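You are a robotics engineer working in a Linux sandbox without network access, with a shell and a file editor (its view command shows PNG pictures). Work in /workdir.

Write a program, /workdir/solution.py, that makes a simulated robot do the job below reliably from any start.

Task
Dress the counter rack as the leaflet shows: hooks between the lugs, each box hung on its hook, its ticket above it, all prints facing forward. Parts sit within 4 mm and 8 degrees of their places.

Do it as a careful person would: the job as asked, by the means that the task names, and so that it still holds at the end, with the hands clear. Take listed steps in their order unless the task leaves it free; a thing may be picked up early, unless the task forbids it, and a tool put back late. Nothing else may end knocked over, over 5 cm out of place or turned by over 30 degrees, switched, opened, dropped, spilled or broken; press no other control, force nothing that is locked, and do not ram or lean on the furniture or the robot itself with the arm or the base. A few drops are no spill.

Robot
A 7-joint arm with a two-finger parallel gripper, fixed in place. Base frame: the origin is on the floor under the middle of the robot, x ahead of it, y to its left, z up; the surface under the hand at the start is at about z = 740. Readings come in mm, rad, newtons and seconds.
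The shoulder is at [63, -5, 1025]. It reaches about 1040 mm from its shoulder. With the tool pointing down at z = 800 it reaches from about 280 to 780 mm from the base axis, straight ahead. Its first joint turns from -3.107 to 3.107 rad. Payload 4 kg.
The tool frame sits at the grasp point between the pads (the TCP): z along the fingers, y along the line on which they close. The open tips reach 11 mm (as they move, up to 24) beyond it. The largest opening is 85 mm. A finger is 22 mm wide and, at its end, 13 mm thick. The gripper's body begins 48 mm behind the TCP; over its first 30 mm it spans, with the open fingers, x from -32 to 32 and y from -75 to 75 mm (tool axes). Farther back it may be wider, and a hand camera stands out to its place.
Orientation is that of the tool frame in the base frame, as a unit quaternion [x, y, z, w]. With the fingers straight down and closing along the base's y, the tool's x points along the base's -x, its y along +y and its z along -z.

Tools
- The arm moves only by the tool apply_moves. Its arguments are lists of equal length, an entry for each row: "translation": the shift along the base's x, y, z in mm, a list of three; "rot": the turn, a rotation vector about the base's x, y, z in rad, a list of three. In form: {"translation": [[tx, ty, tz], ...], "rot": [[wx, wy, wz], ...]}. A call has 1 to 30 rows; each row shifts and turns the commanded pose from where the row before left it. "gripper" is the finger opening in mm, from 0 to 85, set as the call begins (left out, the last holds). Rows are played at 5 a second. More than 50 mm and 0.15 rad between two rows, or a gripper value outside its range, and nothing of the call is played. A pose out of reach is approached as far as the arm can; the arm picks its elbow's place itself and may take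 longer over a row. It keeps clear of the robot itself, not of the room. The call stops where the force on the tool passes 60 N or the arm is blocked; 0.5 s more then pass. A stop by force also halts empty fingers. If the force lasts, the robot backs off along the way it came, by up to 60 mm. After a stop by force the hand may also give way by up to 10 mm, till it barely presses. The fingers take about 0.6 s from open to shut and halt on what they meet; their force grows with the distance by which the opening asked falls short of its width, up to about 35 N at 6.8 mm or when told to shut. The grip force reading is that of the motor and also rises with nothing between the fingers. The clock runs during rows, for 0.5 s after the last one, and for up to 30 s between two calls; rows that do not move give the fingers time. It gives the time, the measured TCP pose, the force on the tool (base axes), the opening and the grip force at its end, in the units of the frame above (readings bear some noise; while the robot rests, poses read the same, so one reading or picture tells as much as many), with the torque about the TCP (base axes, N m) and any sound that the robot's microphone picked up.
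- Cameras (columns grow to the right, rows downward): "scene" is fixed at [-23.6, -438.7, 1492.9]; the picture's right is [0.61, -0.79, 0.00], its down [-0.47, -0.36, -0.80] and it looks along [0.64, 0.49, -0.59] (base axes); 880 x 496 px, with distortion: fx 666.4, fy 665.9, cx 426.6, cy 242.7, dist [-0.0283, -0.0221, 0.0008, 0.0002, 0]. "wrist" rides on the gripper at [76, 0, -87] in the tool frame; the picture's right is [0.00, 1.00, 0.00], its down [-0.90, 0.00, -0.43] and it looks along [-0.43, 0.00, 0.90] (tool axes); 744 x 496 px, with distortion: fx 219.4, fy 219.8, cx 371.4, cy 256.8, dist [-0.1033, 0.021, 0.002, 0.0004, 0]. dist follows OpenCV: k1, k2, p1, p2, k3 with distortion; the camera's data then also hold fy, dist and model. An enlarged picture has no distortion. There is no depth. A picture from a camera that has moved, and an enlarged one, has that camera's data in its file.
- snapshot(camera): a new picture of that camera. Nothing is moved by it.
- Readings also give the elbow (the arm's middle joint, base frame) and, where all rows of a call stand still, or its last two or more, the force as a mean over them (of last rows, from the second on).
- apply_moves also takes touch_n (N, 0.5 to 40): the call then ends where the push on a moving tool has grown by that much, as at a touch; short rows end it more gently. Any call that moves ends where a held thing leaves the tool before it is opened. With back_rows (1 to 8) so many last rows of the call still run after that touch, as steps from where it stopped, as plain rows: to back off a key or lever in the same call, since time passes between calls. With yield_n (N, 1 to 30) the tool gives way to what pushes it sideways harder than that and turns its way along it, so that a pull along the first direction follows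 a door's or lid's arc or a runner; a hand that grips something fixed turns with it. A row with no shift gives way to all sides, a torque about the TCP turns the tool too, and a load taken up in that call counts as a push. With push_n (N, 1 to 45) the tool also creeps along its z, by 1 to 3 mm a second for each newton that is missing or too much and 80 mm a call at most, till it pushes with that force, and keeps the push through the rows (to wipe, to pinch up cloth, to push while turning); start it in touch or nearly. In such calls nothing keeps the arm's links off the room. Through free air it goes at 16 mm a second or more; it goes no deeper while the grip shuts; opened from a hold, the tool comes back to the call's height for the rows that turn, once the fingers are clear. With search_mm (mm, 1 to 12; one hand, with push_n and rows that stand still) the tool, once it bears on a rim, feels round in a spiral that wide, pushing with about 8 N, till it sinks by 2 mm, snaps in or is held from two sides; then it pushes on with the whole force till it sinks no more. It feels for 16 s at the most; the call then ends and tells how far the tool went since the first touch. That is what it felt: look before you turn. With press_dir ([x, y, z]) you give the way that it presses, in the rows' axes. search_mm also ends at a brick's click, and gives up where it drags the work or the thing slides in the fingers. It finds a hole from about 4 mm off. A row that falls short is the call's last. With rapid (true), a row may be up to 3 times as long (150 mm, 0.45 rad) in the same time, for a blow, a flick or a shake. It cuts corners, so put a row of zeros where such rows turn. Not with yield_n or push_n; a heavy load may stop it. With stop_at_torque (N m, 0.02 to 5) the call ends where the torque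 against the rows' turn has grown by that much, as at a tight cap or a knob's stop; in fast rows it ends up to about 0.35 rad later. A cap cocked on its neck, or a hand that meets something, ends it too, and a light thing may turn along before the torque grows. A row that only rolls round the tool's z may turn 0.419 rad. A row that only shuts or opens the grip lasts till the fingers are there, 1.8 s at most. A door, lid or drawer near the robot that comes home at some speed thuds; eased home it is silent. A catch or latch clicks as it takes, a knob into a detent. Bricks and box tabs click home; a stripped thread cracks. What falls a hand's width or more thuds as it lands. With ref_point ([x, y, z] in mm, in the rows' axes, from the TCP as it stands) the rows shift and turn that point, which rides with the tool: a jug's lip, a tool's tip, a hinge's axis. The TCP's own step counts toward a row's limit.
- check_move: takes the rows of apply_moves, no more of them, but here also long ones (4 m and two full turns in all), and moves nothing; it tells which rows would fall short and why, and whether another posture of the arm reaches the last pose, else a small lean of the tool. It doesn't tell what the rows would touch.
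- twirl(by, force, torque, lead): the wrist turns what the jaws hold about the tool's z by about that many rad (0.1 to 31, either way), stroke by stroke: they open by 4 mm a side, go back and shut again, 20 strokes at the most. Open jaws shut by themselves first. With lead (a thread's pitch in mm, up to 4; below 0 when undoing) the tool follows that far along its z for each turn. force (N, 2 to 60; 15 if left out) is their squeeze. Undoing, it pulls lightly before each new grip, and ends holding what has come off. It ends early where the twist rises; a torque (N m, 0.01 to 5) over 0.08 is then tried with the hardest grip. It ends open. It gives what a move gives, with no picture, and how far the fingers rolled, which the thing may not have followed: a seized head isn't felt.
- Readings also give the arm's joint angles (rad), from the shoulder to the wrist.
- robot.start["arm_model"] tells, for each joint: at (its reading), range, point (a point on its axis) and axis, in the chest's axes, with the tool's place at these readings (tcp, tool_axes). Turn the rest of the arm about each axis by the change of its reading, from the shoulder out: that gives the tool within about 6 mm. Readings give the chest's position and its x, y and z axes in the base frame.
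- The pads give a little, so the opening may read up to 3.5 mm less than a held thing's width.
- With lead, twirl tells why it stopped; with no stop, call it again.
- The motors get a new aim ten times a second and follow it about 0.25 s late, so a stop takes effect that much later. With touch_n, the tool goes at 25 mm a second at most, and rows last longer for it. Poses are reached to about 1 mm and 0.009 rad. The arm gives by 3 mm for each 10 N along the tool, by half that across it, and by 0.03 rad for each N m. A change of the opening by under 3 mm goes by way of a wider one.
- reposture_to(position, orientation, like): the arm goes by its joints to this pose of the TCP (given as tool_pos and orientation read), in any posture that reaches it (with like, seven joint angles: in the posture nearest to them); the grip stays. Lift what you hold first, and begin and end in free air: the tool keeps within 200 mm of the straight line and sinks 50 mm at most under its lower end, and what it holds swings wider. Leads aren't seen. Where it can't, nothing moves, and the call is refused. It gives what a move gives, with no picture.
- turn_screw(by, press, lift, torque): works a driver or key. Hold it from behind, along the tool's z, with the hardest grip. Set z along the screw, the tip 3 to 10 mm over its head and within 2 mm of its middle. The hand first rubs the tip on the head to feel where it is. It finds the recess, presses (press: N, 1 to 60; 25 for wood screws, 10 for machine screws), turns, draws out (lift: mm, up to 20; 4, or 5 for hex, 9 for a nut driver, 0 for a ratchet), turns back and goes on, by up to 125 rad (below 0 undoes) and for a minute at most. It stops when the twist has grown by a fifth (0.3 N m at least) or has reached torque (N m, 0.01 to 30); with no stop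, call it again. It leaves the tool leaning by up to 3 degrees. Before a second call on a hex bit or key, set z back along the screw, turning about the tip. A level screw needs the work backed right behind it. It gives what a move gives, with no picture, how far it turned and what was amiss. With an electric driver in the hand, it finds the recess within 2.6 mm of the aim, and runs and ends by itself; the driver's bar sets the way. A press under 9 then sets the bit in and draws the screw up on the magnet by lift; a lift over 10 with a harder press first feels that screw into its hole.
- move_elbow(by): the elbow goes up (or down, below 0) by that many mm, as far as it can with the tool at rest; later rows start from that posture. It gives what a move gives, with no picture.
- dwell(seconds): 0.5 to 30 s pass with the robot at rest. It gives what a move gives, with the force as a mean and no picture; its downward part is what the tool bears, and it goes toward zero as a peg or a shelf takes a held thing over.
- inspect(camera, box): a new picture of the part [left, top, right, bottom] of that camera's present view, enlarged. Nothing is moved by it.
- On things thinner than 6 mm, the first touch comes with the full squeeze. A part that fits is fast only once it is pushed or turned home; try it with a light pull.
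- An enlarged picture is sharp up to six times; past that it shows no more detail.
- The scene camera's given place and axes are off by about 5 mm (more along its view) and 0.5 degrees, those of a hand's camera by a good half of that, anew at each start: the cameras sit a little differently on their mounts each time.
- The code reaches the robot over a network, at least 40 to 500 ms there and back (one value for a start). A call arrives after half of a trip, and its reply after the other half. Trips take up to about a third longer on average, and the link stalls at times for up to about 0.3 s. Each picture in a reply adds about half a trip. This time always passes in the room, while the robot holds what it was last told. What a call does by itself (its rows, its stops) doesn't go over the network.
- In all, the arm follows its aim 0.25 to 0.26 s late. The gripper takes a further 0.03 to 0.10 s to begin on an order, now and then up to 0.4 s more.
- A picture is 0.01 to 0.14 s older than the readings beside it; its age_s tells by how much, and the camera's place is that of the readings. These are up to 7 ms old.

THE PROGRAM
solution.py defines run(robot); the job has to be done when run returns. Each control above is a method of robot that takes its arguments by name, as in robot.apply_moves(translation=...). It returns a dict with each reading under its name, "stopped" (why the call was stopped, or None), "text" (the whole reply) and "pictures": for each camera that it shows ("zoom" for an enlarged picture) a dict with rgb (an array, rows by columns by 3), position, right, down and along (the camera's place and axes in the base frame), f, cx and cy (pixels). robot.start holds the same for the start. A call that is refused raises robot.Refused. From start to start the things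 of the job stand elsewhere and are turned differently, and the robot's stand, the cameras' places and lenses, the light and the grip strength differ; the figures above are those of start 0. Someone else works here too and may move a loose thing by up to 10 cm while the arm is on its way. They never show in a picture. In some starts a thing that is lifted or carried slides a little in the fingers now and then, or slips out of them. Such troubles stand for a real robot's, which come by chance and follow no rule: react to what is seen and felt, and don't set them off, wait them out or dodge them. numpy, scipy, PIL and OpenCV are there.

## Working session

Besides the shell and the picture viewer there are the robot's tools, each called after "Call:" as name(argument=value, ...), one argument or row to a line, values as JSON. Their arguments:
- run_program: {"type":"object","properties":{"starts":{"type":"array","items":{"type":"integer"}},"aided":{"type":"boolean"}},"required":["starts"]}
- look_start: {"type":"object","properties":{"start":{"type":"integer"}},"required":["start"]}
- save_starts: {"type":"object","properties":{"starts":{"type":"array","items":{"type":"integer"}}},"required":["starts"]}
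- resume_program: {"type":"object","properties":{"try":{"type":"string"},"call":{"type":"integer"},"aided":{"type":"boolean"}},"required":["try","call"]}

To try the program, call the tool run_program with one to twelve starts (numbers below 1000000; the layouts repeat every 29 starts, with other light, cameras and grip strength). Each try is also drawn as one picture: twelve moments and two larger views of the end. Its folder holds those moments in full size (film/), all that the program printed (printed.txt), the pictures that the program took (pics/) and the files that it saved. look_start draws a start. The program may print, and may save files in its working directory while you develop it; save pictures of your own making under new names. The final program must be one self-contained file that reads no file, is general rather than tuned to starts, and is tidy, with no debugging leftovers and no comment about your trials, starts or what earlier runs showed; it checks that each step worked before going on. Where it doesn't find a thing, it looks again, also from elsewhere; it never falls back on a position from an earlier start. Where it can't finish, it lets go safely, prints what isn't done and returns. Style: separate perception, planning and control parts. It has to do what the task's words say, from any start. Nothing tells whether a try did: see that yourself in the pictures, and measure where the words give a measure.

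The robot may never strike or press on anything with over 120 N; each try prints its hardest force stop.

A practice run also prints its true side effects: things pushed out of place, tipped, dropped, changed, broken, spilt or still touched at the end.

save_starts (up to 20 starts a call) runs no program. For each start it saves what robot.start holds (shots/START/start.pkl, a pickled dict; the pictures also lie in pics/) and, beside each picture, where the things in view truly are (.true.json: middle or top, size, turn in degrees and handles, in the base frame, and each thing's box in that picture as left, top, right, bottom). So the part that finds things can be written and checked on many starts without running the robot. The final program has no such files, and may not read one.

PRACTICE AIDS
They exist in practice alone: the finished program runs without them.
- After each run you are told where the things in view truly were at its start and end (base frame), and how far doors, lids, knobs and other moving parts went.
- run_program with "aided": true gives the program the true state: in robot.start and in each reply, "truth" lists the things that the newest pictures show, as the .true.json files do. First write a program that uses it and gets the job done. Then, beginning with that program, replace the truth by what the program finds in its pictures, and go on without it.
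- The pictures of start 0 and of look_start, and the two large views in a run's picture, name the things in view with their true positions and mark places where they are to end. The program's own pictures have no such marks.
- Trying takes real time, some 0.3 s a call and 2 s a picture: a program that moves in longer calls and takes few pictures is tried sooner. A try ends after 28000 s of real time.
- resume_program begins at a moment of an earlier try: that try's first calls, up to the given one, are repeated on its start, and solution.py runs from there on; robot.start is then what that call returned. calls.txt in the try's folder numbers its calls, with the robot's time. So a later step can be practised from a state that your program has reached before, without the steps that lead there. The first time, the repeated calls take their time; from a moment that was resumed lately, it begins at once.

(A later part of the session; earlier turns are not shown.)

```bash
cd /workdir && sed -n 1010,1500p solution.py
```

```text
        strain = self.strain(joints, slack).reshape(count, -1).max(axis=1)
        joints = joints.reshape(count, -1, 7)
        strain[np.abs(np.diff(joints, axis=1)).max(axis=(1, 2), initial=0) > 1.2] = np.inf
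        return strain.min(), joints[strain.argmin()]


# ======================================================================================
# Planning: grips, routes and viewpoints
# ======================================================================================

STAND_OFF = 70.0            # the open hand comes and goes along its own axis by this much
CRUISE = 125.0              # loose things reach no higher above the table
OPENINGS = (16.0, 8.0)      # the fingers open by the first of these for which there is room
CAUTION = 4.0               # the weight of a grip's risk at the rack
SLACK = 0.07                # where need be, the arm goes this much nearer to its limits than it plans to

# Poses of the tool in a thing's frame that are all turned alike, each with what speaks against it and with
# its risk: a shallow grip may do for a move over the table, but is shunned at the rack.
Grips = namedtuple("Grips", "tools width costs risks")
# One move of a part: the grip (the tool in its frame) and, unless it goes onto the rack, its way to a rest.
Transfer = namedtuple("Transfer", "tool width rest")
# A pull on a part that no grip takes: the tool with its shut fingers on the part, and the shift along the table.
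Drag = namedtuple("Drag", "tool shift")
# The poses of a straight way out, the postures to swing through, and the poses of a straight way in.
Route = namedtuple("Route", "way_out postures way_in")


class Trouble(Exception):
    """A step could not be planned, or did not go as planned."""


class Refusal(Trouble):
    """The robot did not take a call."""


def backed_off(tool):
    return tool @ pose(STAND_OFF * DOWN)


def hand_room(gap, tools, obstacles):
    """How much room the hand has at these poses; all of it but the fingers is to keep a margin."""
    blocks = hand_blocks(round(gap))
    return clearance(blocks[:4] + placed(blocks[4:], np.eye(4), grow=3.0), tools, obstacles, far=3.0)


def approach_room(gap, tools, obstacles):
    """How much room the open hand has on its way to each of these poses."""
    ways = tools[:, None] @ nudge(grid([0], [0], np.linspace(0, -STAND_OFF, 4), [0], [0], [0]))
    return hand_room(gap, ways.reshape(-1, 4, 4), obstacles).reshape(-1, 4).min(axis=1)


def grips_across(shape, held, axis, point, bites, asides, favourite, cost=0.0, least_risk=0.0):
    """Grips that close on a block along an axis of the thing, from all around that axis.  The finger tips reach
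    beyond the point by the bites.  Wide, deep contact is best, and a lean near the favourite one."""
    width, flat = 2 * held.half[axis], [other for other in range(3) if other != axis]
    outline = held.corners()[Block.SIGNS[:, axis] > 0][[0, 1, 3, 2]][:, flat].astype(np.float32)
    pad = np.array([(-11, 0, 0), (11, 0, 0), (11, 0, -36), (-11, 0, -36)]) + tip_reach(width) * UP
    shifts = grid(asides, [0], np.subtract(bites, tip_reach(width)), [0], [0], [0])
    frame = pose(point, np.pi / 2 * np.array([UP, 0 * UP, RIGHT])[axis])
    for lean, side in itertools.product(np.arange(-15, 17) * np.pi / 16, (1, -1)):
        tools = frame @ pose(turn=tool_turn((side < 0) * np.pi, side * lean)) @ nudge(shifts)
        areas, depths = np.zeros((2, len(tools)))
        for index, tool in enumerate(tools):
            areas[index], patch = cv2.intersectConvexConvex(outline, apply(tool, pad)[:, flat].astype(np.float32))
            if patch is not None:
                x, _, z = apply(inverse(tool), np.insert(patch.mean(axis=(0, 1)), axis, point[axis]))
                depths[index] = min(11 - abs(x), tip_reach(width) - z)
        good = areas > max(3, 0.04 * held.half[flat].prod() * 4 ** (held.half.min() > 2))
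        good &= approach_room(width + OPENINGS[1], tools, shape.blocks) > 2
        good &= clearance(hand_blocks(round(width))[4:], tools, shape.blocks) > 2
        if good.any():
            risks = np.maximum(least_risk, ramp(depths[good], 6.0, 1.5))
            costs = 0.5 * abs(lean - favourite) + 0.5 * np.log(600 / areas[good]) + 0.02 * np.abs(shifts[good, 0])
            yield Grips(tools[good], width, cost + costs + risks + 0.25 * (side * lean < 0), risks)


@functools.lru_cache(maxsize=None)
def grips_on(kind, shape):
    """The usual grips on a part."""
    first, lean = shape.blocks[0], np.pi / 8
    if kind == "hook":
        clip = Block((-HEAD_WIDTH / 2, -HEAD_DEPTH / 2, -18), (HEAD_WIDTH / 2, HEAD_DEPTH / 2, HEAD_TOP))
        return [*grips_across(shape, clip, 1, (0, 0, 0), np.arange(-2, 15, 2), (-5, 0, 5), 0.0),
                *grips_across(shape, first, 0, shape.middle, np.arange(-4, 9), (-9, -6, -3, 0, 3, 6, 9), lean, 0.3)]
    if kind == "box":
        return [*grips_across(shape, first, 0, (0, 0, -22), np.arange(-4, 11, 2), (-4, 0, 4), lean),
                *grips_across(shape, first, 1, (0, 0, -25), np.arange(-4, 11, 4), (0,), 0.0, 0.5)]
    return [*grips_across(shape, first, 0, (0, 0, 20), np.arange(-12, 11.5, 0.5), (-6, 0, 6), lean),
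            *grips_across(shape, first, 1, (0, 0, 20), np.arange(-4, 9, 4), (-8, 0, 8), 0.0, 1.8)]


def tipping_grips_on(part):
    """A ticket has play in a slot, so a grip on its faces may tip it forward as it closes."""
    if part.kind != "ticket" or part.place[2, 2] < 0.9:
        return []
    tip = pose(8 * UP, (SLOT_PLAY - part.place[2, 1]) * RIGHT) @ pose(8 * DOWN)
    from_above = [grips for grips in grips_on(part.kind, part.shape) if grips.tools[0, 2, 2] < -0.95]
    return [grips._replace(tools=tip @ grips.tools, costs=grips.costs + 0.8)
            for grips in from_above if grips.width < CARD_WIDTH / 2]


@functools.lru_cache(maxsize=None)
def spare_grips_on(kind, shape):
    """Grips that only serve to fetch a part out of a tight spot: a hook by its prong, a box by its foot."""
    if kind == "hook":
        r = PRONG_RADIUS
        prong = Block((-r, PRONG_BEND, PRONG_Z - r), (r, -HEAD_DEPTH / 2, PRONG_Z + r))
        return [grips for axis, y in itertools.product((0, 2), (-28, -48))
                for grips in grips_across(shape, prong, axis, (0, y, PRONG_Z), (3, 5, 8), (-4, 0, 4), 0.0, 0.0, 1.0)]
    if kind == "box":
        body = shape.blocks[0]
        return [grips for axis in (0, 1) for grips in grips_across(
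            shape, body, axis, (0, 0, 14 - 2 * body.half[2]), np.arange(-4, 11, 2), (-6, 0, 6), 0.0, 0.0, 1.0)]
    return []


class Planner:
    def __init__(self, kinematics, scene):
        self.kinematics, self.scene = kinematics, scene

    def efforts(self, grips, places, obstacles):
        """For each of these grips, how hard it is to hold a thing through the places, with the open hand
        coming or going at the last one; infinite where that cannot be done."""
        out, usual = np.full(len(grips.tools), np.inf), grips.tools[grips.costs.argmin()]
        tools = [places[0] @ usual, places[-1] @ usual]
        strain = np.inf if tools[1][2, 2] > 0.25 else self.kinematics.posture(tools + [backed_off(tools[1])])[0]
        if np.isfinite(strain):
            held = np.array(places)[:, None] @ grips.tools
            room = hand_room(grips.width, held.reshape(-1, 4, 4), obstacles).reshape(len(places), -1).min(axis=0)
            for extra, opening in enumerate(OPENINGS):
                untried = np.flatnonzero((room > 0.25) & np.isinf(out))
                if len(untried):
                    free = untried[approach_room(grips.width + opening, held[-1, untried], obstacles) > 1.0]
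                    out[free] = strain + 0.4 * extra + 0.05 * np.maximum(2 - room[free], 0)
        return out

    def usable(self, families, places, obstacles, caution=0.0):
        """The grips that serve at these places, with the effort there and their risks added to their costs."""
        for grips in families:
            costs = grips.costs + self.efforts(grips, places, obstacles) + caution * grips.risks
            if (good := np.isfinite(costs)).any():
                yield Grips(grips.tools[good], grips.width, costs[good], grips.risks[good])

    def opening(self, width, tool, obstacles):
        room = [approach_room(width + opening, tool[None], obstacles)[0] for opening in OPENINGS]
        return width + (OPENINGS[0] if room[0] > min(1.0, room[1] - 0.1) else OPENINGS[1])

    def handiness(self, part, points):
        """How far these points on the table are from everything else, less how awkward they are for the arm."""
        post, obstacles = [Block((-1, -1, 2), (1, 1, 60))], self.scene.obstacles(part, table=False)
        room = clearance(post, nudge(np.hstack([points, 0 * points])), obstacles, far=140.0)
        return room - 0.25 * np.abs(np.linalg.norm((points - self.kinematics.shoulder)[:, :2], axis=1) - 480)

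    def free_spots(self, part, count=3):
        points = apply(self.scene.table, grid(np.arange(-380, 310, 20), np.arange(-200, 1, 20), [0]))
        worth, spots = self.handiness(part, points), []
        for _ in range(count):
            spots.append(points[worth.argmax()])
            worth[np.linalg.norm(points - spots[-1], axis=1) < 90] = -np.inf
        return spots

    def corners(self, inset=12.0):
        """Poses over the corners of the low, flat things.  A ticket that lies there can be gripped deeply."""
        slabs = [block for block in self.scene.blocks(*self.scene.parts) if block.corners()[:, 2].max() < TABLE_Z + 20]
        for slab, signs, turn in itertools.product(slabs, grid((-1, 1), (-1, 1), [1]), (-np.pi / 2, np.pi / 2)):
            yield slab.frame @ pose(signs * (slab.half - np.sqrt(0.5) * inset * (1 - UP)), (bearing(signs) + turn) * UP)

    def rests(self, part):
        """Ways down to the part's rests, in free spots and turned all around."""
        spots = [pose(spot, turn * UP) for spot in self.free_spots(part) for turn in np.arange(8) * np.pi / 4]
        places = [spot @ rest for spot in spots for rest in part.halfway]
        if part.kind == "ticket":
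            places += [corner @ rest for corner in self.corners() for rest in part.fallen]
        for place in places:
            if clearance(part.shape.blocks, shifted(place, 15 * UP)[None], self.scene.blocks(part))[0] > 14:
                yield [shifted(place, 15 * UP), place]

    def can_leave(self, part, place, tool, width):
        load = hand_blocks(round(width)) + placed(part.shape.blocks, inverse(tool))
        return bool(self.escapes(place @ tool, load, self.scene.obstacles(part)))

    def best_grip(self, part, families, *hovers):
        """The cheapest of these grips with which the part gets into free air from each of these places."""
        for grips in sorted(families, key=lambda grips: grips.costs.min()):
            tool = grips.tools[grips.costs.argmin()]
            if all(self.can_leave(part, hover, tool, grips.width) for hover in hovers):
                return grips.costs.min(), tool, grips.width
        return np.inf, None, None

    def stations(self, part, obstacles):
        """Ways down to rests, each with the least cost of getting the part from there onto the rack, in up to
        three moves; cheapest first.  From there a part that topples needs moves that cannot be told yet."""
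        families, ways = grips_on(part.kind, part.shape), list(self.rests(part))
        *efforts, at_rack = [np.concatenate([self.efforts(grips, way, obstacles) for grips in families])
                             for way in ways + [self.scene.way_in(part)]]
        costs, risks = np.hstack([(grips.costs, grips.risks) for grips in families])
        takes = np.reshape(efforts, (len(ways), len(at_rack))) + costs
        onward = (takes + at_rack + CAUTION * risks).min(axis=1)
        steps = np.array([(takes + effort).min(axis=1) for effort in efforts])
        for index, way in enumerate(ways):
            if part.topples(way[-1]):
                onward[index], steps[:, index] = 7.5, np.inf
        for _ in range(2 if ways else 0):
            onward = np.minimum(onward, (steps + onward[:, None] + 1).min(axis=0))
        return [(onward[index], ways[index]) for index in np.argsort(onward)]

    def picks(self, part):
        """The grips with which a part can be taken from where it is, and whether they are spare ones."""
        obstacles, way_out = self.scene.obstacles(part), self.scene.way_out(part)
        usual = grips_on(part.kind, part.shape) + tipping_grips_on(part)
        for spare, families in enumerate((usual, spare_grips_on(part.kind, part.shape))):
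            picks = list(self.usable(families, way_out, obstacles))
            if np.isfinite(self.best_grip(part, picks, way_out[0])[0]):
                return picks, bool(spare)
        return [], False

    def transfer(self, part, aside=False):
        """The next move of a part: onto the rack, unless it is only to be put aside, or else to the best rest
        on the way; None if no grip takes it."""
        obstacles, way_out, way_in = self.scene.obstacles(part), self.scene.way_out(part), self.scene.way_in(part)
        picks, spare = self.picks(part)
        direct = [] if aside or spare else self.usable(picks, way_in, obstacles, CAUTION)
        least, tool, width = self.best_grip(part, direct, way_out[0], way_in[0])
        best = Transfer(tool, width, None)
        for onward, way in self.stations(part, obstacles) if picks and least > 4 else ():
            if onward + 1 + min(grips.costs.min() for grips in picks) >= least:
                break
            cost, tool, width = self.best_grip(part, self.usable(picks, way, obstacles), way_out[0], way[0])
            if cost + onward + 1 < least:
                least, best = cost + onward + 1, Transfer(tool, width, way)
        return best if np.isfinite(least) else None

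    def in_the_way(self, part):
        """A box or a bare hook that has to be put aside before the hand can get at this part; None if putting
        one or two aside is no help.  What is on the rack is the later choice."""
        scene = copy.copy(self.scene)
        others = [other for other in scene.boxes + [hook for hook in scene.hooks if hook.done and scene.bare(hook)]
                  if other is not part and other.place is not None]
        others.sort(key=lambda other: np.linalg.norm((other.middle() - part.middle())[:2]) + 60 * other.done)
        for count in (1, 2):
            for aside in itertools.combinations(others[:3], count):
                scene.things = [thing for thing in self.scene.things if thing not in aside]
                without = Planner(self.kinematics, scene)
                if without.picks(part)[0] or without.drag(part):
                    return aside[0]
        return None

    def presses(self, part, obstacles):
        """Poses in which the shut fingers can come down on a part; those near its middle and upright first."""
        middle, found = part.middle(), []
        turns = grid(np.arange(16) * np.pi / 8, np.arange(-6, 12) / 8, (0, -np.pi / 2, np.pi / 2))
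        for x, y in grid((0, -11, 11, -22, 22), (0, -11, 11, -22, 22)):
            eye = middle + (x, y, 200)
            depth = part.blocks()[0].entry(eye, DOWN)
            if not np.isfinite(depth) or part.blocks()[0].entry(eye + 4 * unit(np.array([x, y, 0])), DOWN) > depth + 2:
                continue
            for heading, tilt, roll in turns:
                edge = pose((np.sign(tilt) * (13 if roll else 11), 0, -tip_reach(0)), roll * UP)
                if tilt > 0 or not roll:
                    found.append((0.05 * np.hypot(x, y) + abs(tilt - 0.2) + 0.3 * abs(roll),
                                  pose(eye + depth * DOWN, tool_turn(heading, tilt)) @ edge))
        tools = np.array([tool for _, tool in sorted(found, key=lambda item: item[0])]).reshape(-1, 4, 4)
        tools = tools[hand_room(0, pose(4 * UP) @ tools, obstacles) > 1.0]
        tools = tools[approach_room(0, pose(4 * UP) @ tools, obstacles + part.blocks()) > 1.0]
        return tools[[self.kinematics.posture([backed_off(tool), tool])[0] < 2 for tool in tools]]

    def drag(self, part):
        """How a part that lies about can be drawn to where there is more room; None if it cannot."""
        scene, foot = self.scene, np.array([*part.middle()[:2], TABLE_Z])
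        if part.middle()[2] > TABLE_Z + 60 or (part.kind == "ticket" and part.place[2, 2] > 0.9):
            return None
        obstacles, (left, right, front, back) = scene.obstacles(part), FREE_TABLE
        tools, lifted = self.presses(part, obstacles), shifted(part.place, 4 * UP)
        shifts = np.array([length * pose(turn=angle * UP)[:3, 0]
                           for length, angle in grid((40, 80, 120, 170), np.arange(24) * np.pi / 12)])
        x, y, _ = apply(inverse(scene.table), foot + shifts).T
        gains = self.handiness(part, foot + shifts) - self.handiness(part, foot[None]) - 0.1 * np.hypot(*shifts.T[:2])
        gains[(x < left) | (x > right) | (y < front + 70) | (y > back)] = -np.inf
        for shift in shifts[np.argsort(-gains)][:np.sum(gains > 5)] if len(tools) else ():
            room = clearance(part.shape.blocks, between([lifted, shifted(lifted, shift)], 8.0), obstacles)
            if room.min() < min(room[0], 3.0) - 0.5:
                continue
            ways = between([pose(2 * UP), pose(2 * UP + shift)])[:, None] @ tools
            free = hand_room(0, ways.reshape(-1, 4, 4), obstacles).reshape(len(ways), -1).min(axis=0) > 1.0
            for tool in tools[free & (approach_room(0, pose(4 * UP) @ ways[-1], obstacles) > 1.0)]:
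                first, last = shifted(tool, 6 * UP), shifted(tool, 6 * UP + shift)
                way, around = [backed_off(first), first, last, backed_off(last)], scene.obstacles()
                if (self.kinematics.posture(way)[0] < 2 and self.arrivals(way, hand_blocks(0), around)
                        and self.escapes(way[-1], hand_blocks(0), around)):
                    return Drag(tool, shift)
        return None

    def put_down(self, part, tool, width):
        """A way to set a held part down in a free spot."""
        grips, obstacles = Grips(tool[None], width, np.zeros(1), np.zeros(1)), self.scene.obstacles(part)
        ways = list(self.rests(part))
        efforts = [self.efforts(grips, [way[0], shifted(way[1], 2 * UP)], obstacles)[0] - (way[1] @ tool)[2, 2] ** 2
                   for way in ways]
        if not np.isfinite(efforts).any():
            raise Trouble(f"there is no room to set the {part.name} down")
        return ways[int(np.argmin(efforts))]

    def free_air(self, obstacles):
        return obstacles + [Block((-2000, -2000, 0), (2000, 2000, TABLE_Z + CRUISE))]

    def escapes(self, tool, load, obstacles, slack=0.0):
        """Short straight ways from a pose into free air, as lists of poses, shortest first."""
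        home = unit((self.kinematics.shoulder - tool[:3, 3]) * (1, 1, 0))
        asides = [0 * UP, -50 * tool[:3, 2], *(110 * pose(turn=a * UP)[:3, :3] @ home for a in (0, 0.8, -0.8))]
        least, found = min(clearance(load, tool[None], obstacles)[0] - 0.5, 6.0), []
        for aside, slope in itertools.product(asides, (0.0, 0.6)):
            corner = shifted(tool, aside)
            if clearance(load, between([tool, corner]), obstacles).min() < least:
                continue
            tops = np.array([shifted(corner, height * (UP + slope * home)) for height in np.arange(0, 271, 15.0)])
            passable = np.minimum.accumulate(clearance(load, tops, obstacles)) >= least
            free = np.flatnonzero(passable & (clearance(load, tops, self.free_air(obstacles)) > 20))
            for index in free[:7:3]:
                way = [tool] + [corner] * bool(aside.any()) + [tops[index]] * bool(index)
                if np.isfinite(self.kinematics.posture(way, slack)[0]) or len(way) == 1:
                    found.append((1.5 * np.linalg.norm(aside) + 15 * index * (1 + slope), way))
            if len(found) >= 6:
                break
        return sorted(found, key=lambda item: item[0])

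    def arrivals(self, goals, load, obstacles):
        """Ways from free air to the first of the goals that let the others follow: the cost of each,
        the posture in which it begins, and its poses."""
        found = []
        for slack in (0.0, SLACK) if clearance(load, goals[0][None], obstacles)[0] > -3 else ():
            for length, way in self.escapes(goals[0], load, obstacles, slack):
                strain, postures = self.kinematics.posture(way[::-1] + list(goals[1:]), slack)
                if np.isfinite(strain):
                    found.append((length + 100 * strain, postures[0], way[::-1][1:]))
            if found:
                break
        return found

    def route(self, tool, joints, arrivals, load, obstacles):
        """How the hand and its load get to one of the arrivals; None if no way is free.
        Where a swing would dip, the shoulder is raised halfway."""
        kinematics, free_air = self.kinematics, self.free_air(obstacles)
        ways_out = [(0.0, [tool])] if clearance(load, tool[None], free_air)[0] > 15 else []
        ways_out += self.escapes(tool, load, obstacles) or self.escapes(tool, load, obstacles, SLACK)
        pairs = sorted(itertools.product(ways_out, arrivals), key=lambda pair: pair[0][0] + pair[1][0])
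        for lift, ((_, way_out), (_, end, way_in)) in itertools.product((0.0, 0.2, 0.4, 0.6), pairs):
            before, after = kinematics.joints(np.array([tool, way_out[-1]]), joints[2])
            start = joints + wrap(after - before)
            via = (start + end) / 2 - lift * np.eye(7)[1]
            line = np.vstack([np.linspace(start, via, 25), np.linspace(via, end, 25)])
            if clearance(load, kinematics.tools(line), free_air).min() > 15:
                if not lift or np.isfinite(kinematics.strain(via[None])[0]):
                    return Route(way_out[1:], [via, end] if lift else [end], way_in)
        return None

    def viewpoint(self, points, camera, load, heading, slant, distance, subject=None):
        """A pose of the tool from which its camera sees these points, from about this way and distance."""
        middle, obstacles = np.mean(points, axis=0), self.free_air(self.scene.obstacles())
        blockers, best = self.scene.blocks(subject), (np.inf, None)
        wishes = grid((0, 0.35, -0.35, 0.8, -0.8, 1.4, -1.4, 2.2, -2.2), (0, 0.2, -0.2, 0.4), (0, 60, -50, 130))
        wishes = sorted((0.8 * abs(a) + 1.5 * abs(b) + 0.003 * abs(c), a, b, c) for a, b, c in wishes)
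        for cost, turned, lower, farther in wishes:
            if cost >= best[0]:
                break
            turn = tool_turn(heading + turned, slant + lower + 0.15)
            eye = middle - (distance + farther) * tool_turn(heading + turned, slant + lower)[:, 2]
            tool = pose(eye - turn @ camera[:3, 3], turn)
            cost += self.kinematics.posture([tool])[0]
            if cost < best[0] and clearance(hand_blocks(85) + load, tool[None], obstacles)[0] > 30:
                if subject is not None and blockers:
                    cost += 3 * np.any([block.hides(eye, points) for block in blockers], axis=0).mean()
                best = min(best, (cost, tool), key=lambda item: item[0])
        if best[1] is None:
            raise Trouble("no viewpoint within reach")
        return best[1]


# ======================================================================================
# Control: moving the arm and taking pictures
# ======================================================================================

SHUT = 1.5                  # fingers that are no wider apart hold nothing


class Arm:
    """The robot's calls in terms of poses.  While `width` is set, a thing that wide is in the fingers,
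    and `load` lists its blocks in the tool frame."""

    def __init__(self, robot):
        self.robot, self.width, self.load = robot, None, []
        self.kinematics = Kinematics(robot.start)
        self._read(robot.start)
        self.lens = View(robot.start["pictures"]["wrist"])
        self.mounts = [inverse(self.tool) @ self.lens.given]
        self.correction, self.grey = np.eye(4), None

    def _read(self, reply):
        self.tool = pose(reply["tool_pos"], Rotation.from_quat(reply["orientation"]).as_matrix())
        self.joints, self.gap, self.stopped = np.array(reply["joint angles"]), reply["finger_gap"], reply["stopped"]
        if self.width and self.gap < max(self.width - 5, SHUT):
            self.width, self.load = None, []
            raise Trouble("a part slipped from the fingers")

    def _call(self, control, **arguments):
        try:
            reply = getattr(self.robot, control)(**arguments)
        except self.robot.Refused as refusal:
            raise Refusal(f"{control} was refused: {refusal}") from refusal
        self._read(reply)
        return reply

    def _rows(self, shifts, turns, **options):
        self._call("apply_moves", translation=np.array(shifts).tolist(), rot=np.array(turns).tolist(), **options)

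    def move(self, *goals, speed=150.0, **options):
        """Go through these poses on straight lines; true if the way was not cut short."""
        shifts, turns = [], []
        for start, goal in zip((self.tool,) + goals, goals):
            shift, turn = goal[:3, 3] - start[:3, 3], turn_between(start, goal)
            rows = 1 + int(max(np.linalg.norm(shift) * 5 / speed, np.linalg.norm(turn) / 0.13))
            shifts += [shift / rows] * rows
            turns += [turn / rows] * rows
        for i in range(0, len(shifts), 30):
            self._rows(shifts[i:i + 30], turns[i:i + 30], **options)
            if self.stopped:
                return False
        return not goals or apart(self.tool, goals[-1])[0] < 8

    def go(self, *goals, speed=150.0):
        """Go through these poses, and make up what an earlier push has left between aim and hand."""
        if not self.move(*goals, speed=speed) and (self.stopped or not self.move(goals[-1], speed=speed)):
            raise Trouble(f"a move was cut short: {self.stopped}")

    def feel(self, *goals, speed=20.0, force=4.0):
        """Go through these poses gently; true if nothing was touched on the way."""
        return self.move(*goals, speed=speed, touch_n=force)

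    def settle(self, goal, within=0.5):
        """Take out what is left of the distance to a goal in free air."""
        for _ in range(4):
            distance, angle = apart(self.tool, goal)
            if distance < within and angle < 0.006:
                break
            self.go(goal, speed=60.0)

    def grip(self, gap, **options):
        self.width, self.load = None, []
        self._rows(np.zeros((4, 3)), np.zeros((4, 3)), gripper=float(min(gap, 85.0)), **options)

    def weigh(self, seconds):
        """The mean downward force on the hand at rest."""
        force = self._call("dwell", seconds=seconds)["mean force"]
        return -force[2]

    def swing(self, joints):
        """Go by the joints to this posture, in legs short enough to keep to the planned arc.
        Where a leg is refused, the tool follows the arc in straight pieces."""
        legs = int(np.ceil(np.max(np.abs(joints - self.joints) / (0.7, 0.5, 0.7, 0.7, 1.0, 1.0, 1.5)) - 0.01))
        for posture in np.linspace(self.joints, joints, legs + 1)[1:]:
            *arc, tool = self.kinematics.tools(np.linspace(self.joints, posture, 6)[1:])
            try:
                self._call("reposture_to", position=tool[:3, 3].tolist(), like=posture.tolist(),
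                           orientation=Rotation.from_matrix(tool[:3, :3]).as_quat().tolist())
            except Refusal:
                self.go(*arc, tool)
            if self.stopped or apart(self.tool, tool)[0] > 15:
                raise Trouble(f"a swing was cut short: {self.stopped}")

    @property
    def mount(self):
        """The hand camera's reported pose in the tool frame, averaged over the pictures so far."""
        mounts = np.array(self.mounts)
        return pose(mounts[:, :3, 3].mean(axis=0), Rotation.from_matrix(mounts[:, :3, :3]).mean().as_matrix())

    def picture(self, points=None, margin=10.0):
        """A picture from the hand camera at rest: all of its view, or enlarged around these points."""
        self._call("dwell", seconds=0.5)
        if points is None:
            picture = self.robot.snapshot(camera="wrist")["pictures"]["wrist"]
        else:
            local, size = apply(inverse(self.tool @ self.mount @ self.correction), points), self.lens.size
            pixels, extra = self.lens.pixels(local), margin * self.lens.focal[0] / max(np.median(local[:, 2]), 50.0)
            half = size * np.clip(np.max((np.ptp(pixels, axis=0) / 2 + extra) / size), 1 / 12, 1 / 2)
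            middle = np.clip((pixels.min(axis=0) + pixels.max(axis=0)) / 2, half, size - half)
            box = [int(round(edge)) for edge in (*(middle - half), *(middle + half))]
            reply = self.robot.inspect(camera="wrist", box=box)
            picture = reply["pictures"]["zoom"]
        view = View(picture, self.correction, self.grey)
        self.mounts.append(inverse(self.tool) @ view.given)
        view.tool = view.given @ inverse(self.mount)
        view.hand = placed(hand_outline(self.gap), view.tool)
```

```bash
cd /workdir && sed -n 1500,1820p solution.py
```

```text
        view.hand = placed(hand_outline(self.gap), view.tool)
        return view


class Pilot:
    """Takes the hand, with what it holds, from place to place."""

    def __init__(self, arm, scene):
        self.arm, self.scene, self.planner = arm, scene, Planner(arm.kinematics, scene)

    def _set_out(self, arrivals):
        """Bring the hand to where a free swing begins, and give the route from there.  The arm picks its elbow's
        place itself, so the swing is checked anew from there.  Where no way is free the hand feels its way up."""
        arm = self.arm
        for _ in range(5):
            load = hand_blocks(round(arm.gap)) + arm.load
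            route = self.planner.route(arm.tool, arm.joints, arrivals, load, self.scene.obstacles())
            if route is None:
                if arm.tool[2, 3] > TABLE_Z + 3 * CRUISE:
                    break
                arm.feel(shifted(arm.tool, 80 * UP), speed=25.0)
            elif route.way_out:
                arm.go(*route.way_out)
            else:
                return route
        raise Trouble("no free route")

    def travel(self, goals, proceed=lambda: True, gap=None):
        """Go to the first of these poses, in a posture from which the others can be followed.  Before it
        leaves free air the hand sets its fingers to the gap, if any, and asks whether to proceed; true if it did."""
        arm = self.arm
        load = hand_blocks(round(arm.gap if gap is None else gap)) + arm.load
        arrivals = self.planner.arrivals(goals, load, self.scene.obstacles())
        if not arrivals:
            raise Trouble("there is no way in")
        route = self._set_out(arrivals)
        for joints in route.postures:
            arm.swing(joints)
        if gap is not None:
            arm.grip(gap)
        if not proceed():
            return False
        arm.go(*route.way_in, speed=100.0)
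        return True

    def face(self, points, heading, slant, distance, subject=None):
        """Bring the hand camera to see these points from about this way and distance."""
        camera = self.arm.mount @ self.arm.correction
        self.travel([self.planner.viewpoint(points, camera, self.arm.load, heading, slant, distance, subject)])

    def look_here(self, points, margin=10.0):
        view = self.arm.picture(points, margin)
        view.hand += placed(self.arm.load, view.tool)
        return view

    def look(self, points, headings, slant, distance, subject=None, margin=10.0):
        """Pictures of these points, from as many of these headings as can be reached."""
        views = []
        for heading in headings:
            try:
                self.face(points, heading, slant, distance, subject)
            except Trouble as trouble:
                print(f"A view is left out: {trouble}")
                continue
            views.append(self.look_here(points, margin))
        return views


# ======================================================================================
# Control: looking for things, and looking whether they are where they should be
# ======================================================================================

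LIKELY = 0.42               # the least score of a search that is worth a closer look


class Lookout:
    def __init__(self, pilot):
        self.pilot, self.arm, self.scene = pilot, pilot.arm, pilot.scene

    @property
    def ahead(self):
        """The heading from the rack's front toward its back."""
        return bearing(self.scene.rack[:3, 1])

    def stand_back(self):
        self.pilot.face(apply(self.scene.rack, [(0, -110, 0)]), self.ahead, 0.3, 460.0)

    def _overviews(self):
        """Pictures of the whole table, from both cameras and with the arm in various places."""
        for heading in (None, 0.0, 0.8, -0.8, 1.5, -1.5):
            if heading is not None:
                spot = pose(TABLE_Z * UP, heading * UP) @ pose(560 * RIGHT)
                yield from self.pilot.look(apply(spot, grid((-450, 450), (-450, 450), [0])), [heading], 0.3, 520.0)
            yield View(self.arm.robot.snapshot(camera="scene")["pictures"]["scene"])

    def find_rack(self):
        """Find the rack, and with it the hand camera's true place.  What hangs on the rack goes with it."""
        scene, before, rack = self.scene, self.scene.rack, Thing("rack", RACK, "yellow")
        label_rest = [pose(-np.mean(LABEL[2:]) * BACK)]
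        table = ground(pose(TABLE_Z * UP), (-1000, 1000, -1000, 1000), 10.0, [])
        for overview in self._overviews():
            fits = search(rack, label_rest, [overview], table, step=10.0)
            if not fits or fits[0].score < LIKELY:
                continue
            scene.move_rack(pose([*fits[0].place[:2, 3], TABLE_Z], bearing(fits[0].place[:3, 0]) * UP))
            points = apply(scene.rack, [(x, y, z) for x in (-135, 135) for y, z in ((-90, 0), (0, LUG_TOP))])
            views = self.pilot.look(points, self.ahead + np.array([-1.4, 0, 1.4]), 0.1, 290.0, margin=20.0)
            if len(views) > 1:
                place, correction, support = calibrate(views, scene.rack, scene.taken())
                if support > (0.8 if before is None else 0.65):
                    scene.move_rack(place)
                    if before is None:
                        scene.table, self.arm.correction = place, correction
                    return
            scene.move_rack(before)
        raise Trouble("the rack was not found")

    def rack_stands(self, views=None):
        """Whether the rack is still where it was, as seen in these views or from where the hand is.
        If it is, its place is sharpened."""
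        scene = self.scene
        views = views or [self.pilot.look_here(corners_of(placed(RACK.blocks, scene.rack)))]
        fit = refine(RACK, views, about(scene.rack, RACK, 2.0, 0.2, 0.001, 0.01), scene.taken())
        if not fit.sure or apart(fit.place, scene.rack)[0] > 2.5:
            return False
        x, y, _ = (inverse(scene.rack) @ fit.place)[:3, 3]
        scene.rack = scene.rack @ nudge(0.3 * np.array([x, y, 0, 0, 0, turn_between(scene.rack, fit.place)[2]]))
        return True

    def _tiles(self, y, slant):
        table = self.scene.table
        tiles = [apply(table, grid((x - 190, x + 190), (y - 195, y + 195), [0])) for x in (-300, -150, 0, 150, 280)]
        nearer_first = 1 if apply(inverse(table), self.arm.tool[:3, 3])[0] < 0 else -1
        views = [view for tile in tiles[::nearer_first]
                 for view in self.pilot.look(tile, [bearing(table[:3, 1])], slant, 430.0)]
        if len(views) < 3:
            raise Trouble("the table cannot be looked over")
        self.arm.grey = np.median([plain_grey(view.rgb) for view in views], axis=0)
        for view in views:
            view.grey = self.arm.grey
        return views

    def _ticket_views(self):
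        """A picture along the ticket holder, in which the tickets show their faces."""
        holder = self.scene.holders[1]
        if holder.place is None or all(ticket.done for ticket in self.scene.tickets):
            return []
        along = holder.place[:3, 1] * np.sign(holder.place[:3, 1] @ self.scene.table[:3, 1])
        return self.pilot.look(corners_of(holder.blocks()), [bearing(along)], 0.5, 340.0, holder, 45.0)

    def fit(self, thing, views, place, slide=2.0, sink=0.4, lean=0.02, turn=0.03, blockers=()):
        """The thing's fit near a place, in those of the views that show it."""
        views, others = showing(views, apply(place, thing.shape.middle), -30) or views, self.scene.blocks(thing)
        guess = about(place, thing.shape, slide, sink, lean, turn)
        fit = refine(thing.shape, views, guess, others + list(blockers), (2.5, 1.0) if slide > 1 else (1.0,))
        if thing.kind != "hook":
            fit = fit._replace(place=levelled(fit.place, thing.shape, others))
        return fit

    def survey(self):
        """Look over the table: check what is known and seek what is not."""
        scene = self.scene
        if self.arm.gap < 80:
            self.stand_back()
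            self.arm.grip(85)
        views = self._tiles(-95, 0.3)
        if not self.rack_stands(views):
            self.find_rack()
        self._recheck(scene.boxes + scene.holders + scene.hooks, views)
        self._seek_all(scene.boxes + scene.holders, views)
        views += self._ticket_views()
        self._recheck(scene.tickets, views)
        self._seek_all(scene.tickets + scene.hooks, views)
        for elsewhere in ((90, 0.3), (-60, 0.75)):
            if any(part.place is None and part.tries < MOST_TRIES for part in scene.parts):
                self._seek_all(scene.things, self._tiles(*elsewhere))

    def _recheck(self, things, views):
        for thing in things:
            if thing.place is not None and not thing.done and showing(views, thing.middle()):
                fit = self.fit(thing, views, thing.place)
                thing.place = fit.place
                if not fit.sure:
                    thing.lose()

    def _searches(self, thing):
        """Where to seek a thing, likeliest first: rests, and a frame with an area in it."""
        scene = self.scene
        holder = {"hook": scene.holders[0], "ticket": scene.holders[1]}.get(thing.kind)
        if holder is not None and holder.place is not None:
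            area = (-80, 80, -5, 5) if thing.kind == "hook" else (-5, 5, -50, 50)
            yield thing.laid_out, pose(holder.place[:3, 3], bearing(holder.place[:3, 0]) * UP), area
        elif thing.last_seen is None or thing.kind in ("box", "holder"):
            yield thing.laid_out, scene.table, FREE_TABLE
        if thing.kind == "hook" and thing.last_seen is not None:
            yield [resting(HOOK, lift=-PLATE)], scene.seat(1), (-135, 135, 0, 0)
        if thing.kind == "ticket" and scene.lost_at_rack(thing):
            yield thing.fallen, scene.rack @ pose((0, -HANGS_AHEAD, TAB_LEVEL)), (-120, 120, -25, 25)
        if thing.fallen and thing.last_seen is not None:
            x, y, _ = apply(inverse(scene.table) @ thing.last_seen, thing.shape.middle)
            yield thing.fallen, scene.table, (x - 160, x + 160, y - 160, y + 160)
        left, right, front, back = FREE_TABLE
        for rests, xs in ((thing.fallen, (left - 60, right + 20)), (thing.on_edge, (left, right)),
                          (thing.fallen, (right + 20, right + 150))):
            if rests:
                yield rests, scene.table, (*xs, front, back)

    def _seek_all(self, things, views):
        for thing in things:
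            if thing.place is None and self.scene.lost_at_rack(thing):
                self.judge(thing, self.front_views([thing]), self.scene.goal(thing))
            if thing.place is None and thing.tries < MOST_TRIES:
                thing.place = self._seek(thing, views)

    def _seek(self, thing, views):
        scene, best = self.scene, Fit(None, 0.0, 0.0)
        for rests, frame, area in self._searches(thing):
            loose = rests is not thing.laid_out
            fits = self._search(thing, rests, views, frame, area, 5.0)
            for rough in (fit for fit in fits[:3] if fit.score > LIKELY):
                fit = None if loose else self._right_way_round(thing, self.fit(thing, views, rough.place), views)
                if fit is None or fit.worth < 1.4:
                    fit = self._look_closely(thing, rough.place, rests if loose else [], frame[2, 3])
                if fit.worth > 1.35:
                    return fit.place
                if fit.worth > max(best.worth, 1.25 if loose else 0.0):
                    best = fit
        return best.place if best.sure else None

    def _search(self, thing, rests, views, frame, area, step):
        others, on_table = self.scene.blocks(thing), frame[2, 3] < TABLE_Z + CRUISE
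        points = ground(frame, area, step, others if rests is thing.fallen or rests is thing.on_edge else [])
        return search(thing, rests, views, points, others, self.scene.taken(thing) if on_table else [], step)

    def _leaning_fit(self, thing, views, place):
        """The fit of a thing that may lean on something, followed for as long as it gets better."""
        best = Fit(place, 0.0, 0.0)
        for lean in (0.05, 0.12, 0.12, 0.06):
            fit = self.fit(thing, views, best.place, 1.5, 1.5, lean, 0.05)
            if fit.worth < best.worth + 0.01 and lean > 0.1:
                break
            best = max(best, fit, key=lambda fit: fit.worth)
        if thing.kind == "ticket":
            turned_over = self.fit(thing, views, best.place @ pose(turn=np.pi * UP), 1.0, 1.0, 0.03, 0.03)
            best = max(best, turned_over, key=lambda fit: fit.worth + fit.score)
        return best

    def _right_way_round(self, thing, fit, views):
        """For a box, the fit with its print on the side where the views show it; None if they do not tell."""
        vote = print_ahead(thing, fit.place, views, self.scene.blocks(thing)) if thing.kind == "box" else 1.0
        if abs(vote) < 0.6:
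            return None
        return fit if vote > 0 else self.fit(thing, views, fit.place @ pose(turn=np.pi * UP))

    def _look_closely(self, thing, place, rests, floor):
        """A thing's fit near a place, from two close views, and from more if a box's print does not show.
        The thing may also lie there in any of these rests, on a floor of this height."""
        middle, broad = apply(place, thing.shape.middle), place[:3, 1]
        heading = bearing(middle - self.arm.kinematics.shoulder)
        if thing.kind == "box" and abs(broad[2]) < 0.6:
            heading += wrap(2 * (bearing(broad) - heading)) / 2
        points = apply(place, corners_of(thing.shape.blocks))
        views = self.pilot.look(points, [heading - 0.5, heading + 0.5], 0.55, 320.0, thing, 25.0)
        if rests and views:
            fits = self._search(thing, rests, views, pose([*middle[:2], floor]), (-24, 24, -24, 24), 4.0)
            fits = [self._leaning_fit(thing, views, start) for start in [place] + [fit.place for fit in fits[:3]]]
        else:
            fits = [self.fit(thing, views, place)] if views else []
        fit = max(fits, key=lambda fit: fit.worth + fit.score, default=Fit(place, 0.0, 0.0))
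        for turned in (0, np.pi):
            if fit.sure and self._right_way_round(thing, fit, views) is None:
                views += self.pilot.look(points, [bearing(fit.place[:3, 1]) + turned], 0.8, 290.0, thing, 25.0)
        return self._right_way_round(thing, fit, views) or fit

    def confirm(self, part):
        """Check from where the hand is that a part has not moved, and sharpen its place.
        A view in which the part is hidden tells nothing."""
        view, others = self.pilot.look_here(corners_of(part.blocks()), 14.0), self.scene.blocks(part)
        edges = apply(part.place, part.shape.edges_seen(apply(inverse(part.place), view.eye))[0])
        if view.sees(edges, others).mean() < 0.25:
            return
        fit = self.fit(part, [view], part.place)
        if not fit.sure or apart(fit.place, part.place)[0] > 6:
            part.lose()
            raise Trouble(f"the {part.name} is not as it was seen before")
        part.place = fit.place
        if part.kind == "box" and print_ahead(part, fit.place, [view], others) < -0.35:
            part.place = fit.place @ pose(turn=np.pi * UP)
            raise Trouble(f"the {part.name} has its print on the other side")

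    def front_views(self, parts):
        points = np.vstack([apply(self.scene.goal(part), corners_of(part.shape.blocks)) for part in parts])
        return self.pilot.look(points, [self.ahead - 0.5, self.ahead + 0.5], 0.8, 290.0, margin=15.0)

    def judge(self, part, views, place):
        """Find a part near a place on the rack and note whether it sits as it should."""
        if not views:
            return
        fit = self.fit(part, views, place, 2.5, 1.5, 0.06, 0.04)
        if fit.worth < 1.4 and part.kind == "box":
            fit = max(fit, self.fit(part, views, place, 12.0, 4.0, 0.08, 0.15), key=lambda fit: fit.worth)
        if fit.worth < 1.8 and part.kind == "ticket":
            tipped = self.scene.goal(part) @ pose(2.5 * FRONT, 0.12 * RIGHT)
            fit = max(fit, self.fit(part, views, tipped, 1.5, 1.0, 0.04, 0.03), key=lambda fit: fit.worth + fit.score)
        if not fit.sure:
            return part.lose()
        part.place = (self._right_way_round(part, fit, views) or fit).place
        part.done = self.scene.misfit(part) < (1.0 if part.done else 0.95)

    def check(self, part, place):
        """Judge a part that was let go on the rack: from where the hand is and, in doubt, from the front."""
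        self.judge(part, [self.pilot.look_here(apply(place, corners_of(part.shape.blocks)), 14.0)], place)
        if not part.done and (part.place is None or part.kind != "ticket"):
            self.judge(part, self.front_views([part]), place)

    def check_rack(self):
        """Judge all that is on the rack, from the front.  A hook is hidden by its box and vouched for by it."""
        self.stand_back()
        if not self.rack_stands():
            self.find_rack()
        for seat in range(3):
```

```bash
cd /workdir && sed -n 1820,2121p solution.py
```

```text
        for seat in range(3):
            parts = [part for part in self.scene.parts if part.seat == seat and part.done]
            views = self.front_views(parts) if parts else []
            for part in parts[::-1]:
                if part.kind != "hook" or not self.scene.boxes[seat].done:
                    self.judge(part, views, part.place)


# ======================================================================================
# Control: handling the parts
# ======================================================================================

HEAVY = 0.6                 # N: more than a hook or a ticket weighs, less than a holder


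class Handler:
    """Picks parts up and puts them on the rack.  `hand` is the held part's pose in the tool frame."""

    def __init__(self, pilot, lookout):
        self.pilot, self.lookout = pilot, lookout
        self.arm, self.scene, self.planner = pilot.arm, pilot.scene, pilot.planner
        self.part = self.hand = self.grip = self.width = None

    def tool_for(self, place):
        return place @ inverse(self.hand)

    def carry(self, places, proceed=lambda: True):
        tools = [self.tool_for(place) for place in places]
        return self.pilot.travel(tools + [backed_off(tools[-1])], proceed)

    def hold(self, hand):
        self.hand = between_pads(hand, self.grip)
        self.arm.width, self.arm.load = self.width, placed(self.part.shape.blocks, self.hand)

    def pick(self, part, transfer):
        arm, scene = self.arm, self.scene
        grasp, lifted = part.place @ transfer.tool, scene.way_out(part)[0] @ transfer.tool
        opening = self.planner.opening(transfer.width, grasp, scene.obstacles(part))
        self.pilot.travel([backed_off(grasp), grasp, lifted], gap=opening)
        self.lookout.confirm(part)
        grasp = part.place @ transfer.tool
        arm.go(grasp @ pose(50 * DOWN), speed=60.0)
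        try:
            if not arm.feel(grasp, speed=25.0) and apart(arm.tool, grasp)[0] > 4:
                raise Trouble(f"something is in the way of the {part.name}")
            self.lookout.confirm(part)
            self.close_on(part, transfer)
        except Trouble:
            arm.move(backed_off(arm.tool), speed=60.0)
            raise
        self.lift()
        self.measure()

    def lift(self):
        """Take the gripped part out.  If its holder jams on it and comes along, both are set back."""
        arm, part = self.arm, self.part
        way = [self.tool_for(place @ inverse(part.place) @ arm.tool @ self.hand) for place in self.scene.way_out(part)]
        held_upright = part.kind != "box" and part.place[2, 2] > 0.9
        part.lose()
        arm.go(*way[-2::-1], speed=40.0)
        if held_upright and arm.weigh(2.0) > HEAVY and arm.weigh(4.0) > HEAVY:
            arm.feel(shifted(way[-1], 3 * DOWN), speed=10.0, force=3.0)
            self.let_go()
            raise Trouble(f"the holder came along with the {part.name}")

    def close_on(self, part, transfer):
        arm, grasp = self.arm, part.place @ transfer.tool
        opening = arm.gap
        tips = apply(grasp, corners_of(hand_blocks(round(transfer.width))[:2]))[:, 2].min()
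        flat = part.kind == "ticket" and abs(part.place[2, 1]) > 0.95 and tips + 3 > part.middle()[2] < TABLE_Z + 25
        if apart(arm.tool, grasp)[0] > 0.8 and not arm.stopped:
            arm.feel(grasp, speed=10.0)
        if flat:
            arm.grip(transfer.width + 6)
            arm.feel(shifted(grasp, 5 * DOWN), speed=6.0)
        hand = inverse(arm.tool) @ part.place
        arm.grip(0, **({"push_n": 2.0, "press_dir": DOWN.tolist()} if flat else {}))
        arm.grip(0)
        if abs(arm.gap - transfer.width) > 4 or arm.gap < SHUT:
            arm.grip(opening)
            part.lose()
            raise Trouble(f"the fingers did not close on the {part.name}")
        self.part, self.grip, self.width = part, transfer.tool, transfer.width
        self.hold(hand)

    def measure(self, hook=None):
        """See how the part sits in the hand now and, in the same picture, where the hook for it is."""
        arm, part, scene = self.arm, self.part, self.scene
        points = apply(arm.tool @ self.hand, corners_of(part.shape.blocks))
        view = arm.picture(points if hook is None else np.vstack([points, hook.blocks()[0].corners()]))
        shape, fits = part.shape.pinched(inverse(self.hand), self.width), []
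        for sigma in ((0.4, 1.0, 5.0, 0.04, 0.012, 0.012), (0.4, 6.0, 8.0, 0.2, 0.02, 0.02)):
            guess = Guess(view.tool @ self.hand, pad_frame(view.tool, self.width), sigma)
            fits.append(refine(shape, [view], guess, scene.blocks()))
            if fits[-1].worth > 1.4:
                break
        fit = max(fits, key=lambda fit: fit.worth)
        if not fit.sure:
            raise Trouble(f"the {part.name} sits oddly in the fingers")
        self.hold(inverse(view.tool) @ fit.place)
        if hook is not None:
            place = scene.dipped(hook) if scene.boxes[hook.seat].done else hook.place
            fit = self.lookout.fit(hook, [view], place, 0.7, 0.15, 0.008, 0.008, placed(arm.load, view.tool))
            hook.place = fit.place if fit.sure else place

    def height_over(self, place):
        return (inverse(place) @ self.arm.tool @ self.hand)[2, 3]

    def hang_hook(self, aside):
        """Lower the hook over the bar, with its long front plate as a guide; true once it is felt to rest there."""
        arm, goal = self.arm, self.scene.goal(self.part) @ pose(aside)
        by_the_sides = self.width == HEAD_WIDTH
        arm.settle(self.tool_for(goal @ pose((0, -1.5, PLATE + 6))), 0.8)
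        if not arm.feel(self.tool_for(goal @ pose((0, -1.5, 26)))):
            return False
        arm.settle(self.tool_for(goal @ pose((0, 0, 24))))
        arm.feel(self.tool_for(goal @ pose(11 * DOWN)), speed=10.0, force=5.0)
        return -8.0 < self.height_over(goal) < (9.0 if by_the_sides else 3.0)

    def hang_box(self, aside):
        """Pass the box's tab along the prong and lower it; true if nothing stopped it."""
        tools = [self.tool_for(place @ pose(np.take(aside, (0, 2, 1)) * 2)) for place in self.scene.way_in(self.part)]
        self.arm.settle(tools[0], 1.0)
        if not self.arm.feel(*tools[1:-1]):
            return False
        self.arm.feel(self.tool_for(self.scene.way_in(self.part)[-1] @ pose(1.5 * DOWN)), speed=8.0)
        return True

    def slot_ticket(self, aside):
        """Lower the ticket's tongue into the hook's slot and set it down against the slot's front wall,
        where it cannot tip forward, and toward its place along the bar; true once it is down."""
        arm, slot = self.arm, self.scene.way_in(self.part)[-1]
        goal = slot @ pose(0.7 * np.array(aside))
        arm.settle(self.tool_for(goal @ pose((TONGUE + 4) * UP)), 0.4)
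        arm.feel(self.tool_for(goal @ pose(3 * UP)), speed=8.0)
        if self.height_over(goal) > 8.0:
            return False
        along = np.clip((inverse(slot) @ self.scene.goal(self.part))[0, 3], -0.7, 0.7)
        goal = slot @ pose((along, -1.0, 0), 0.03 * LEFT)
        arm.go(self.tool_for(goal @ pose(3 * UP)), speed=10.0)
        arm.feel(self.tool_for(goal @ pose(2.5 * DOWN)), speed=8.0)
        return self.height_over(goal) < 2.0

    def put_on_rack(self):
        part, scene = self.part, self.scene
        put = {"hook": self.hang_hook, "box": self.hang_box, "ticket": self.slot_ticket}[part.kind]
        if not self.carry(scene.way_in(part), self.lookout.rack_stands):
            self.lookout.find_rack()
            self.carry(scene.way_in(part))
        for aside in ((0, 0, 0), (0, 0, 0), (1.5, 0, 0), (-1.5, 0, 0), (0, -1, 0), (0, 1, 0)):
            self.measure(None if part.kind == "hook" else scene.hooks[part.seat])
            if put(aside):
                return self.lookout.check(part, self.let_go())
            self.arm.go(self.tool_for(scene.way_in(part)[0]), speed=30.0)
        raise Trouble(f"the {part.name} does not go into its place")

    def set_down(self, way):
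        """Put the held part down on the table, by feel.  One that may fall over has to be sought afterwards."""
        part, rest = self.part, way[-1]
        self.carry([shifted(rest, 45 * UP), shifted(rest, 3 * UP)])
        self.arm.feel(self.tool_for(shifted(rest, (2 if part.kind == "ticket" else 8) * DOWN)), speed=15.0)
        part.place = self.let_go()
        if part.kind == "ticket" or part.topples(rest):
            part.lose()
        else:
            self.lookout.confirm(part)

    def drag(self, part, drag):
        """Press the shut fingers on a part and draw it along.  It has to be sought afterwards."""
        arm, above = self.arm, shifted(drag.tool, 6 * UP)
        self.pilot.travel([backed_off(above), above, shifted(above, drag.shift)], gap=0.0)
        self.lookout.confirm(part)
        part.lose()
        if arm.feel(above, speed=25.0) and not arm.feel(shifted(drag.tool, 8 * DOWN), speed=8.0, force=3.0):
            arm.move(shifted(arm.tool, drag.shift), speed=20.0, push_n=5.0, press_dir=DOWN.tolist())
            part.last_seen = shifted(part.last_seen, drag.shift)
        clear = shifted(arm.tool, max(above[2, 3] - arm.tool[2, 3], 0) * UP)
        arm.go(clear, backed_off(clear), speed=60.0)

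    def let_go(self):
        """Open the fingers and draw the hand back.  Gives the place at which the part was let go."""
        arm, place = self.arm, self.arm.tool @ self.hand
        arm.grip(self.planner.opening(self.width, arm.tool, self.scene.obstacles()))
        self.part.last_seen, self.part = place, None
        arm.go(backed_off(arm.tool), speed=60.0)
        return place

    def free_hand(self):
        """After trouble: set down what is still in the fingers, or note where it was lost."""
        arm, part = self.arm, self.part
        if part is None:
            return
        try:
            if arm.gap > SHUT:
                self.set_down(self.planner.put_down(part, inverse(self.hand), self.width))
        finally:
            if self.part is not None:
                part.last_seen, self.part = arm.tool @ self.hand, None
                if arm.gap > SHUT:
                    arm.feel(shifted(arm.tool, (arm.tool[2, 3] - TABLE_Z) * DOWN), speed=25.0)
                    arm.grip(arm.gap + OPENINGS[0])
                    arm.move(backed_off(arm.tool), speed=60.0)


# ======================================================================================
# The job
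# ======================================================================================

ROUND, MOST_TRIES = 5, 20   # a part is tried so often before the others get their turn, and so often in all


class Job:
    def __init__(self, robot):
        self.scene = Scene()
        self.pilot = Pilot(Arm(robot), self.scene)
        self.lookout = Lookout(self.pilot)
        self.handler = Handler(self.pilot, self.lookout)
        self.stuck = None       # a part for whose sake others are put aside

    def due(self):
        """The parts of the leaflet's next step (hooks, boxes, tickets): those begun first, then the nearest."""
        scene, shoulder = self.scene, self.pilot.arm.kinematics.shoulder
        for parts in (scene.hooks, scene.boxes, scene.tickets):
            parts = [part for part in parts if not part.done and part.tries < MOST_TRIES
                     and (part.kind == "hook" or scene.hooks[part.seat].done)]
            if parts:
                return sorted(parts, key=lambda part: (
                    part.tries // ROUND, -part.tries,
                    np.inf if part.place is None else np.linalg.norm(part.middle() - shoulder)))
        return []

    def choose(self, due):
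        """The first of the parts that is in sight and can be got at, and its next move.  If there is none, what is
        in the way of one is put aside, and that one goes first.  A ticket on edge is dragged only as a last resort."""
        parts = [self.stuck] if self.stuck and not self.stuck.done and self.stuck.tries < MOST_TRIES else due
        planner, in_sight = self.pilot.planner, [part for part in parts if part.place is not None]
        for part in in_sight:
            may_drag = part.kind != "ticket" or not part.topples(part.place) or part.tries >= ROUND
            if move := planner.transfer(part, aside=part not in due) or may_drag and planner.drag(part):
                part.tries += 1
                return part, move
        for part in in_sight:
            if (other := planner.in_the_way(part)) and (move := planner.transfer(other, aside=True)):
                self.stuck, part.tries = part, part.tries + 1
                return other, move
        for part in parts:
            part.tries += ROUND
        raise Trouble("out of sight or out of reach: " + ", ".join(part.name for part in parts))

    def handle(self, part, move):
        if isinstance(move, Drag):
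            return self.handler.drag(part, move)
        self.handler.pick(part, move)
        if part is self.stuck:
            self.stuck = None
        return self.handler.set_down(move.rest) if move.rest else self.handler.put_on_rack()

    def recover(self):
        """Free the hand and look anew."""
        with contextlib.suppress(Trouble):
            self.handler.free_hand()
        for _ in range(2):
            with contextlib.suppress(Trouble):
                return self.lookout.survey()

    def work(self):
        self.lookout.find_rack()
        self.lookout.survey()
        for _ in range(3):
            while parts := self.due():
                try:
                    part, move = self.choose(parts)
                    self.handle(part, move)
                    if part.place is None:
                        self.lookout.survey()
                except Trouble as trouble:
                    print(f"Looking again: {trouble}")
                    self.recover()
            with contextlib.suppress(Trouble):
                self.lookout.check_rack()
            if not self.due():
                break

    def finish(self):
        """Leave the hand empty and clear of the rack, and tell what is not done."""
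        with contextlib.suppress(Trouble):
            self.handler.free_hand()
        with contextlib.suppress(Trouble):
            if self.scene.rack is not None:
                self.lookout.stand_back()
        undone = [part.name for part in self.scene.parts if not part.done]
        print("Not done: " + ", ".join(undone) if undone else "The rack is dressed.")


def run(robot):
    job = Job(robot)
    try:
        job.work()
    except Trouble as trouble:
        print(f"Giving up: {trouble}")
    finally:
        job.finish()
```

```bash
cd /workdir && cp -r src src_037 && cp solution.py tmp/final_037.py && python3 - <<'E'
import ast,re,collections
s=open('solution.py').read()
t=ast.parse(s)
words=collections.Counter(re.findall(r'[A-Za-z_]\w*',s))
for n in ast.walk(t):
    if isinstance(n,(ast.FunctionDef,ast.ClassDef)) and words[n.name]<2: print('unused',n.name)
    if isinstance(n,ast.Name) and isinstance(n.ctx,ast.Store) and words[n.id]<2: print('unused',n.id,n.lineno)
    if isinstance(n,ast.Attribute) and isinstance(n.ctx,ast.Store) and words[n.attr]<2: print('unused attr',n.attr,n.lineno)
E
```

```text
unused run
```

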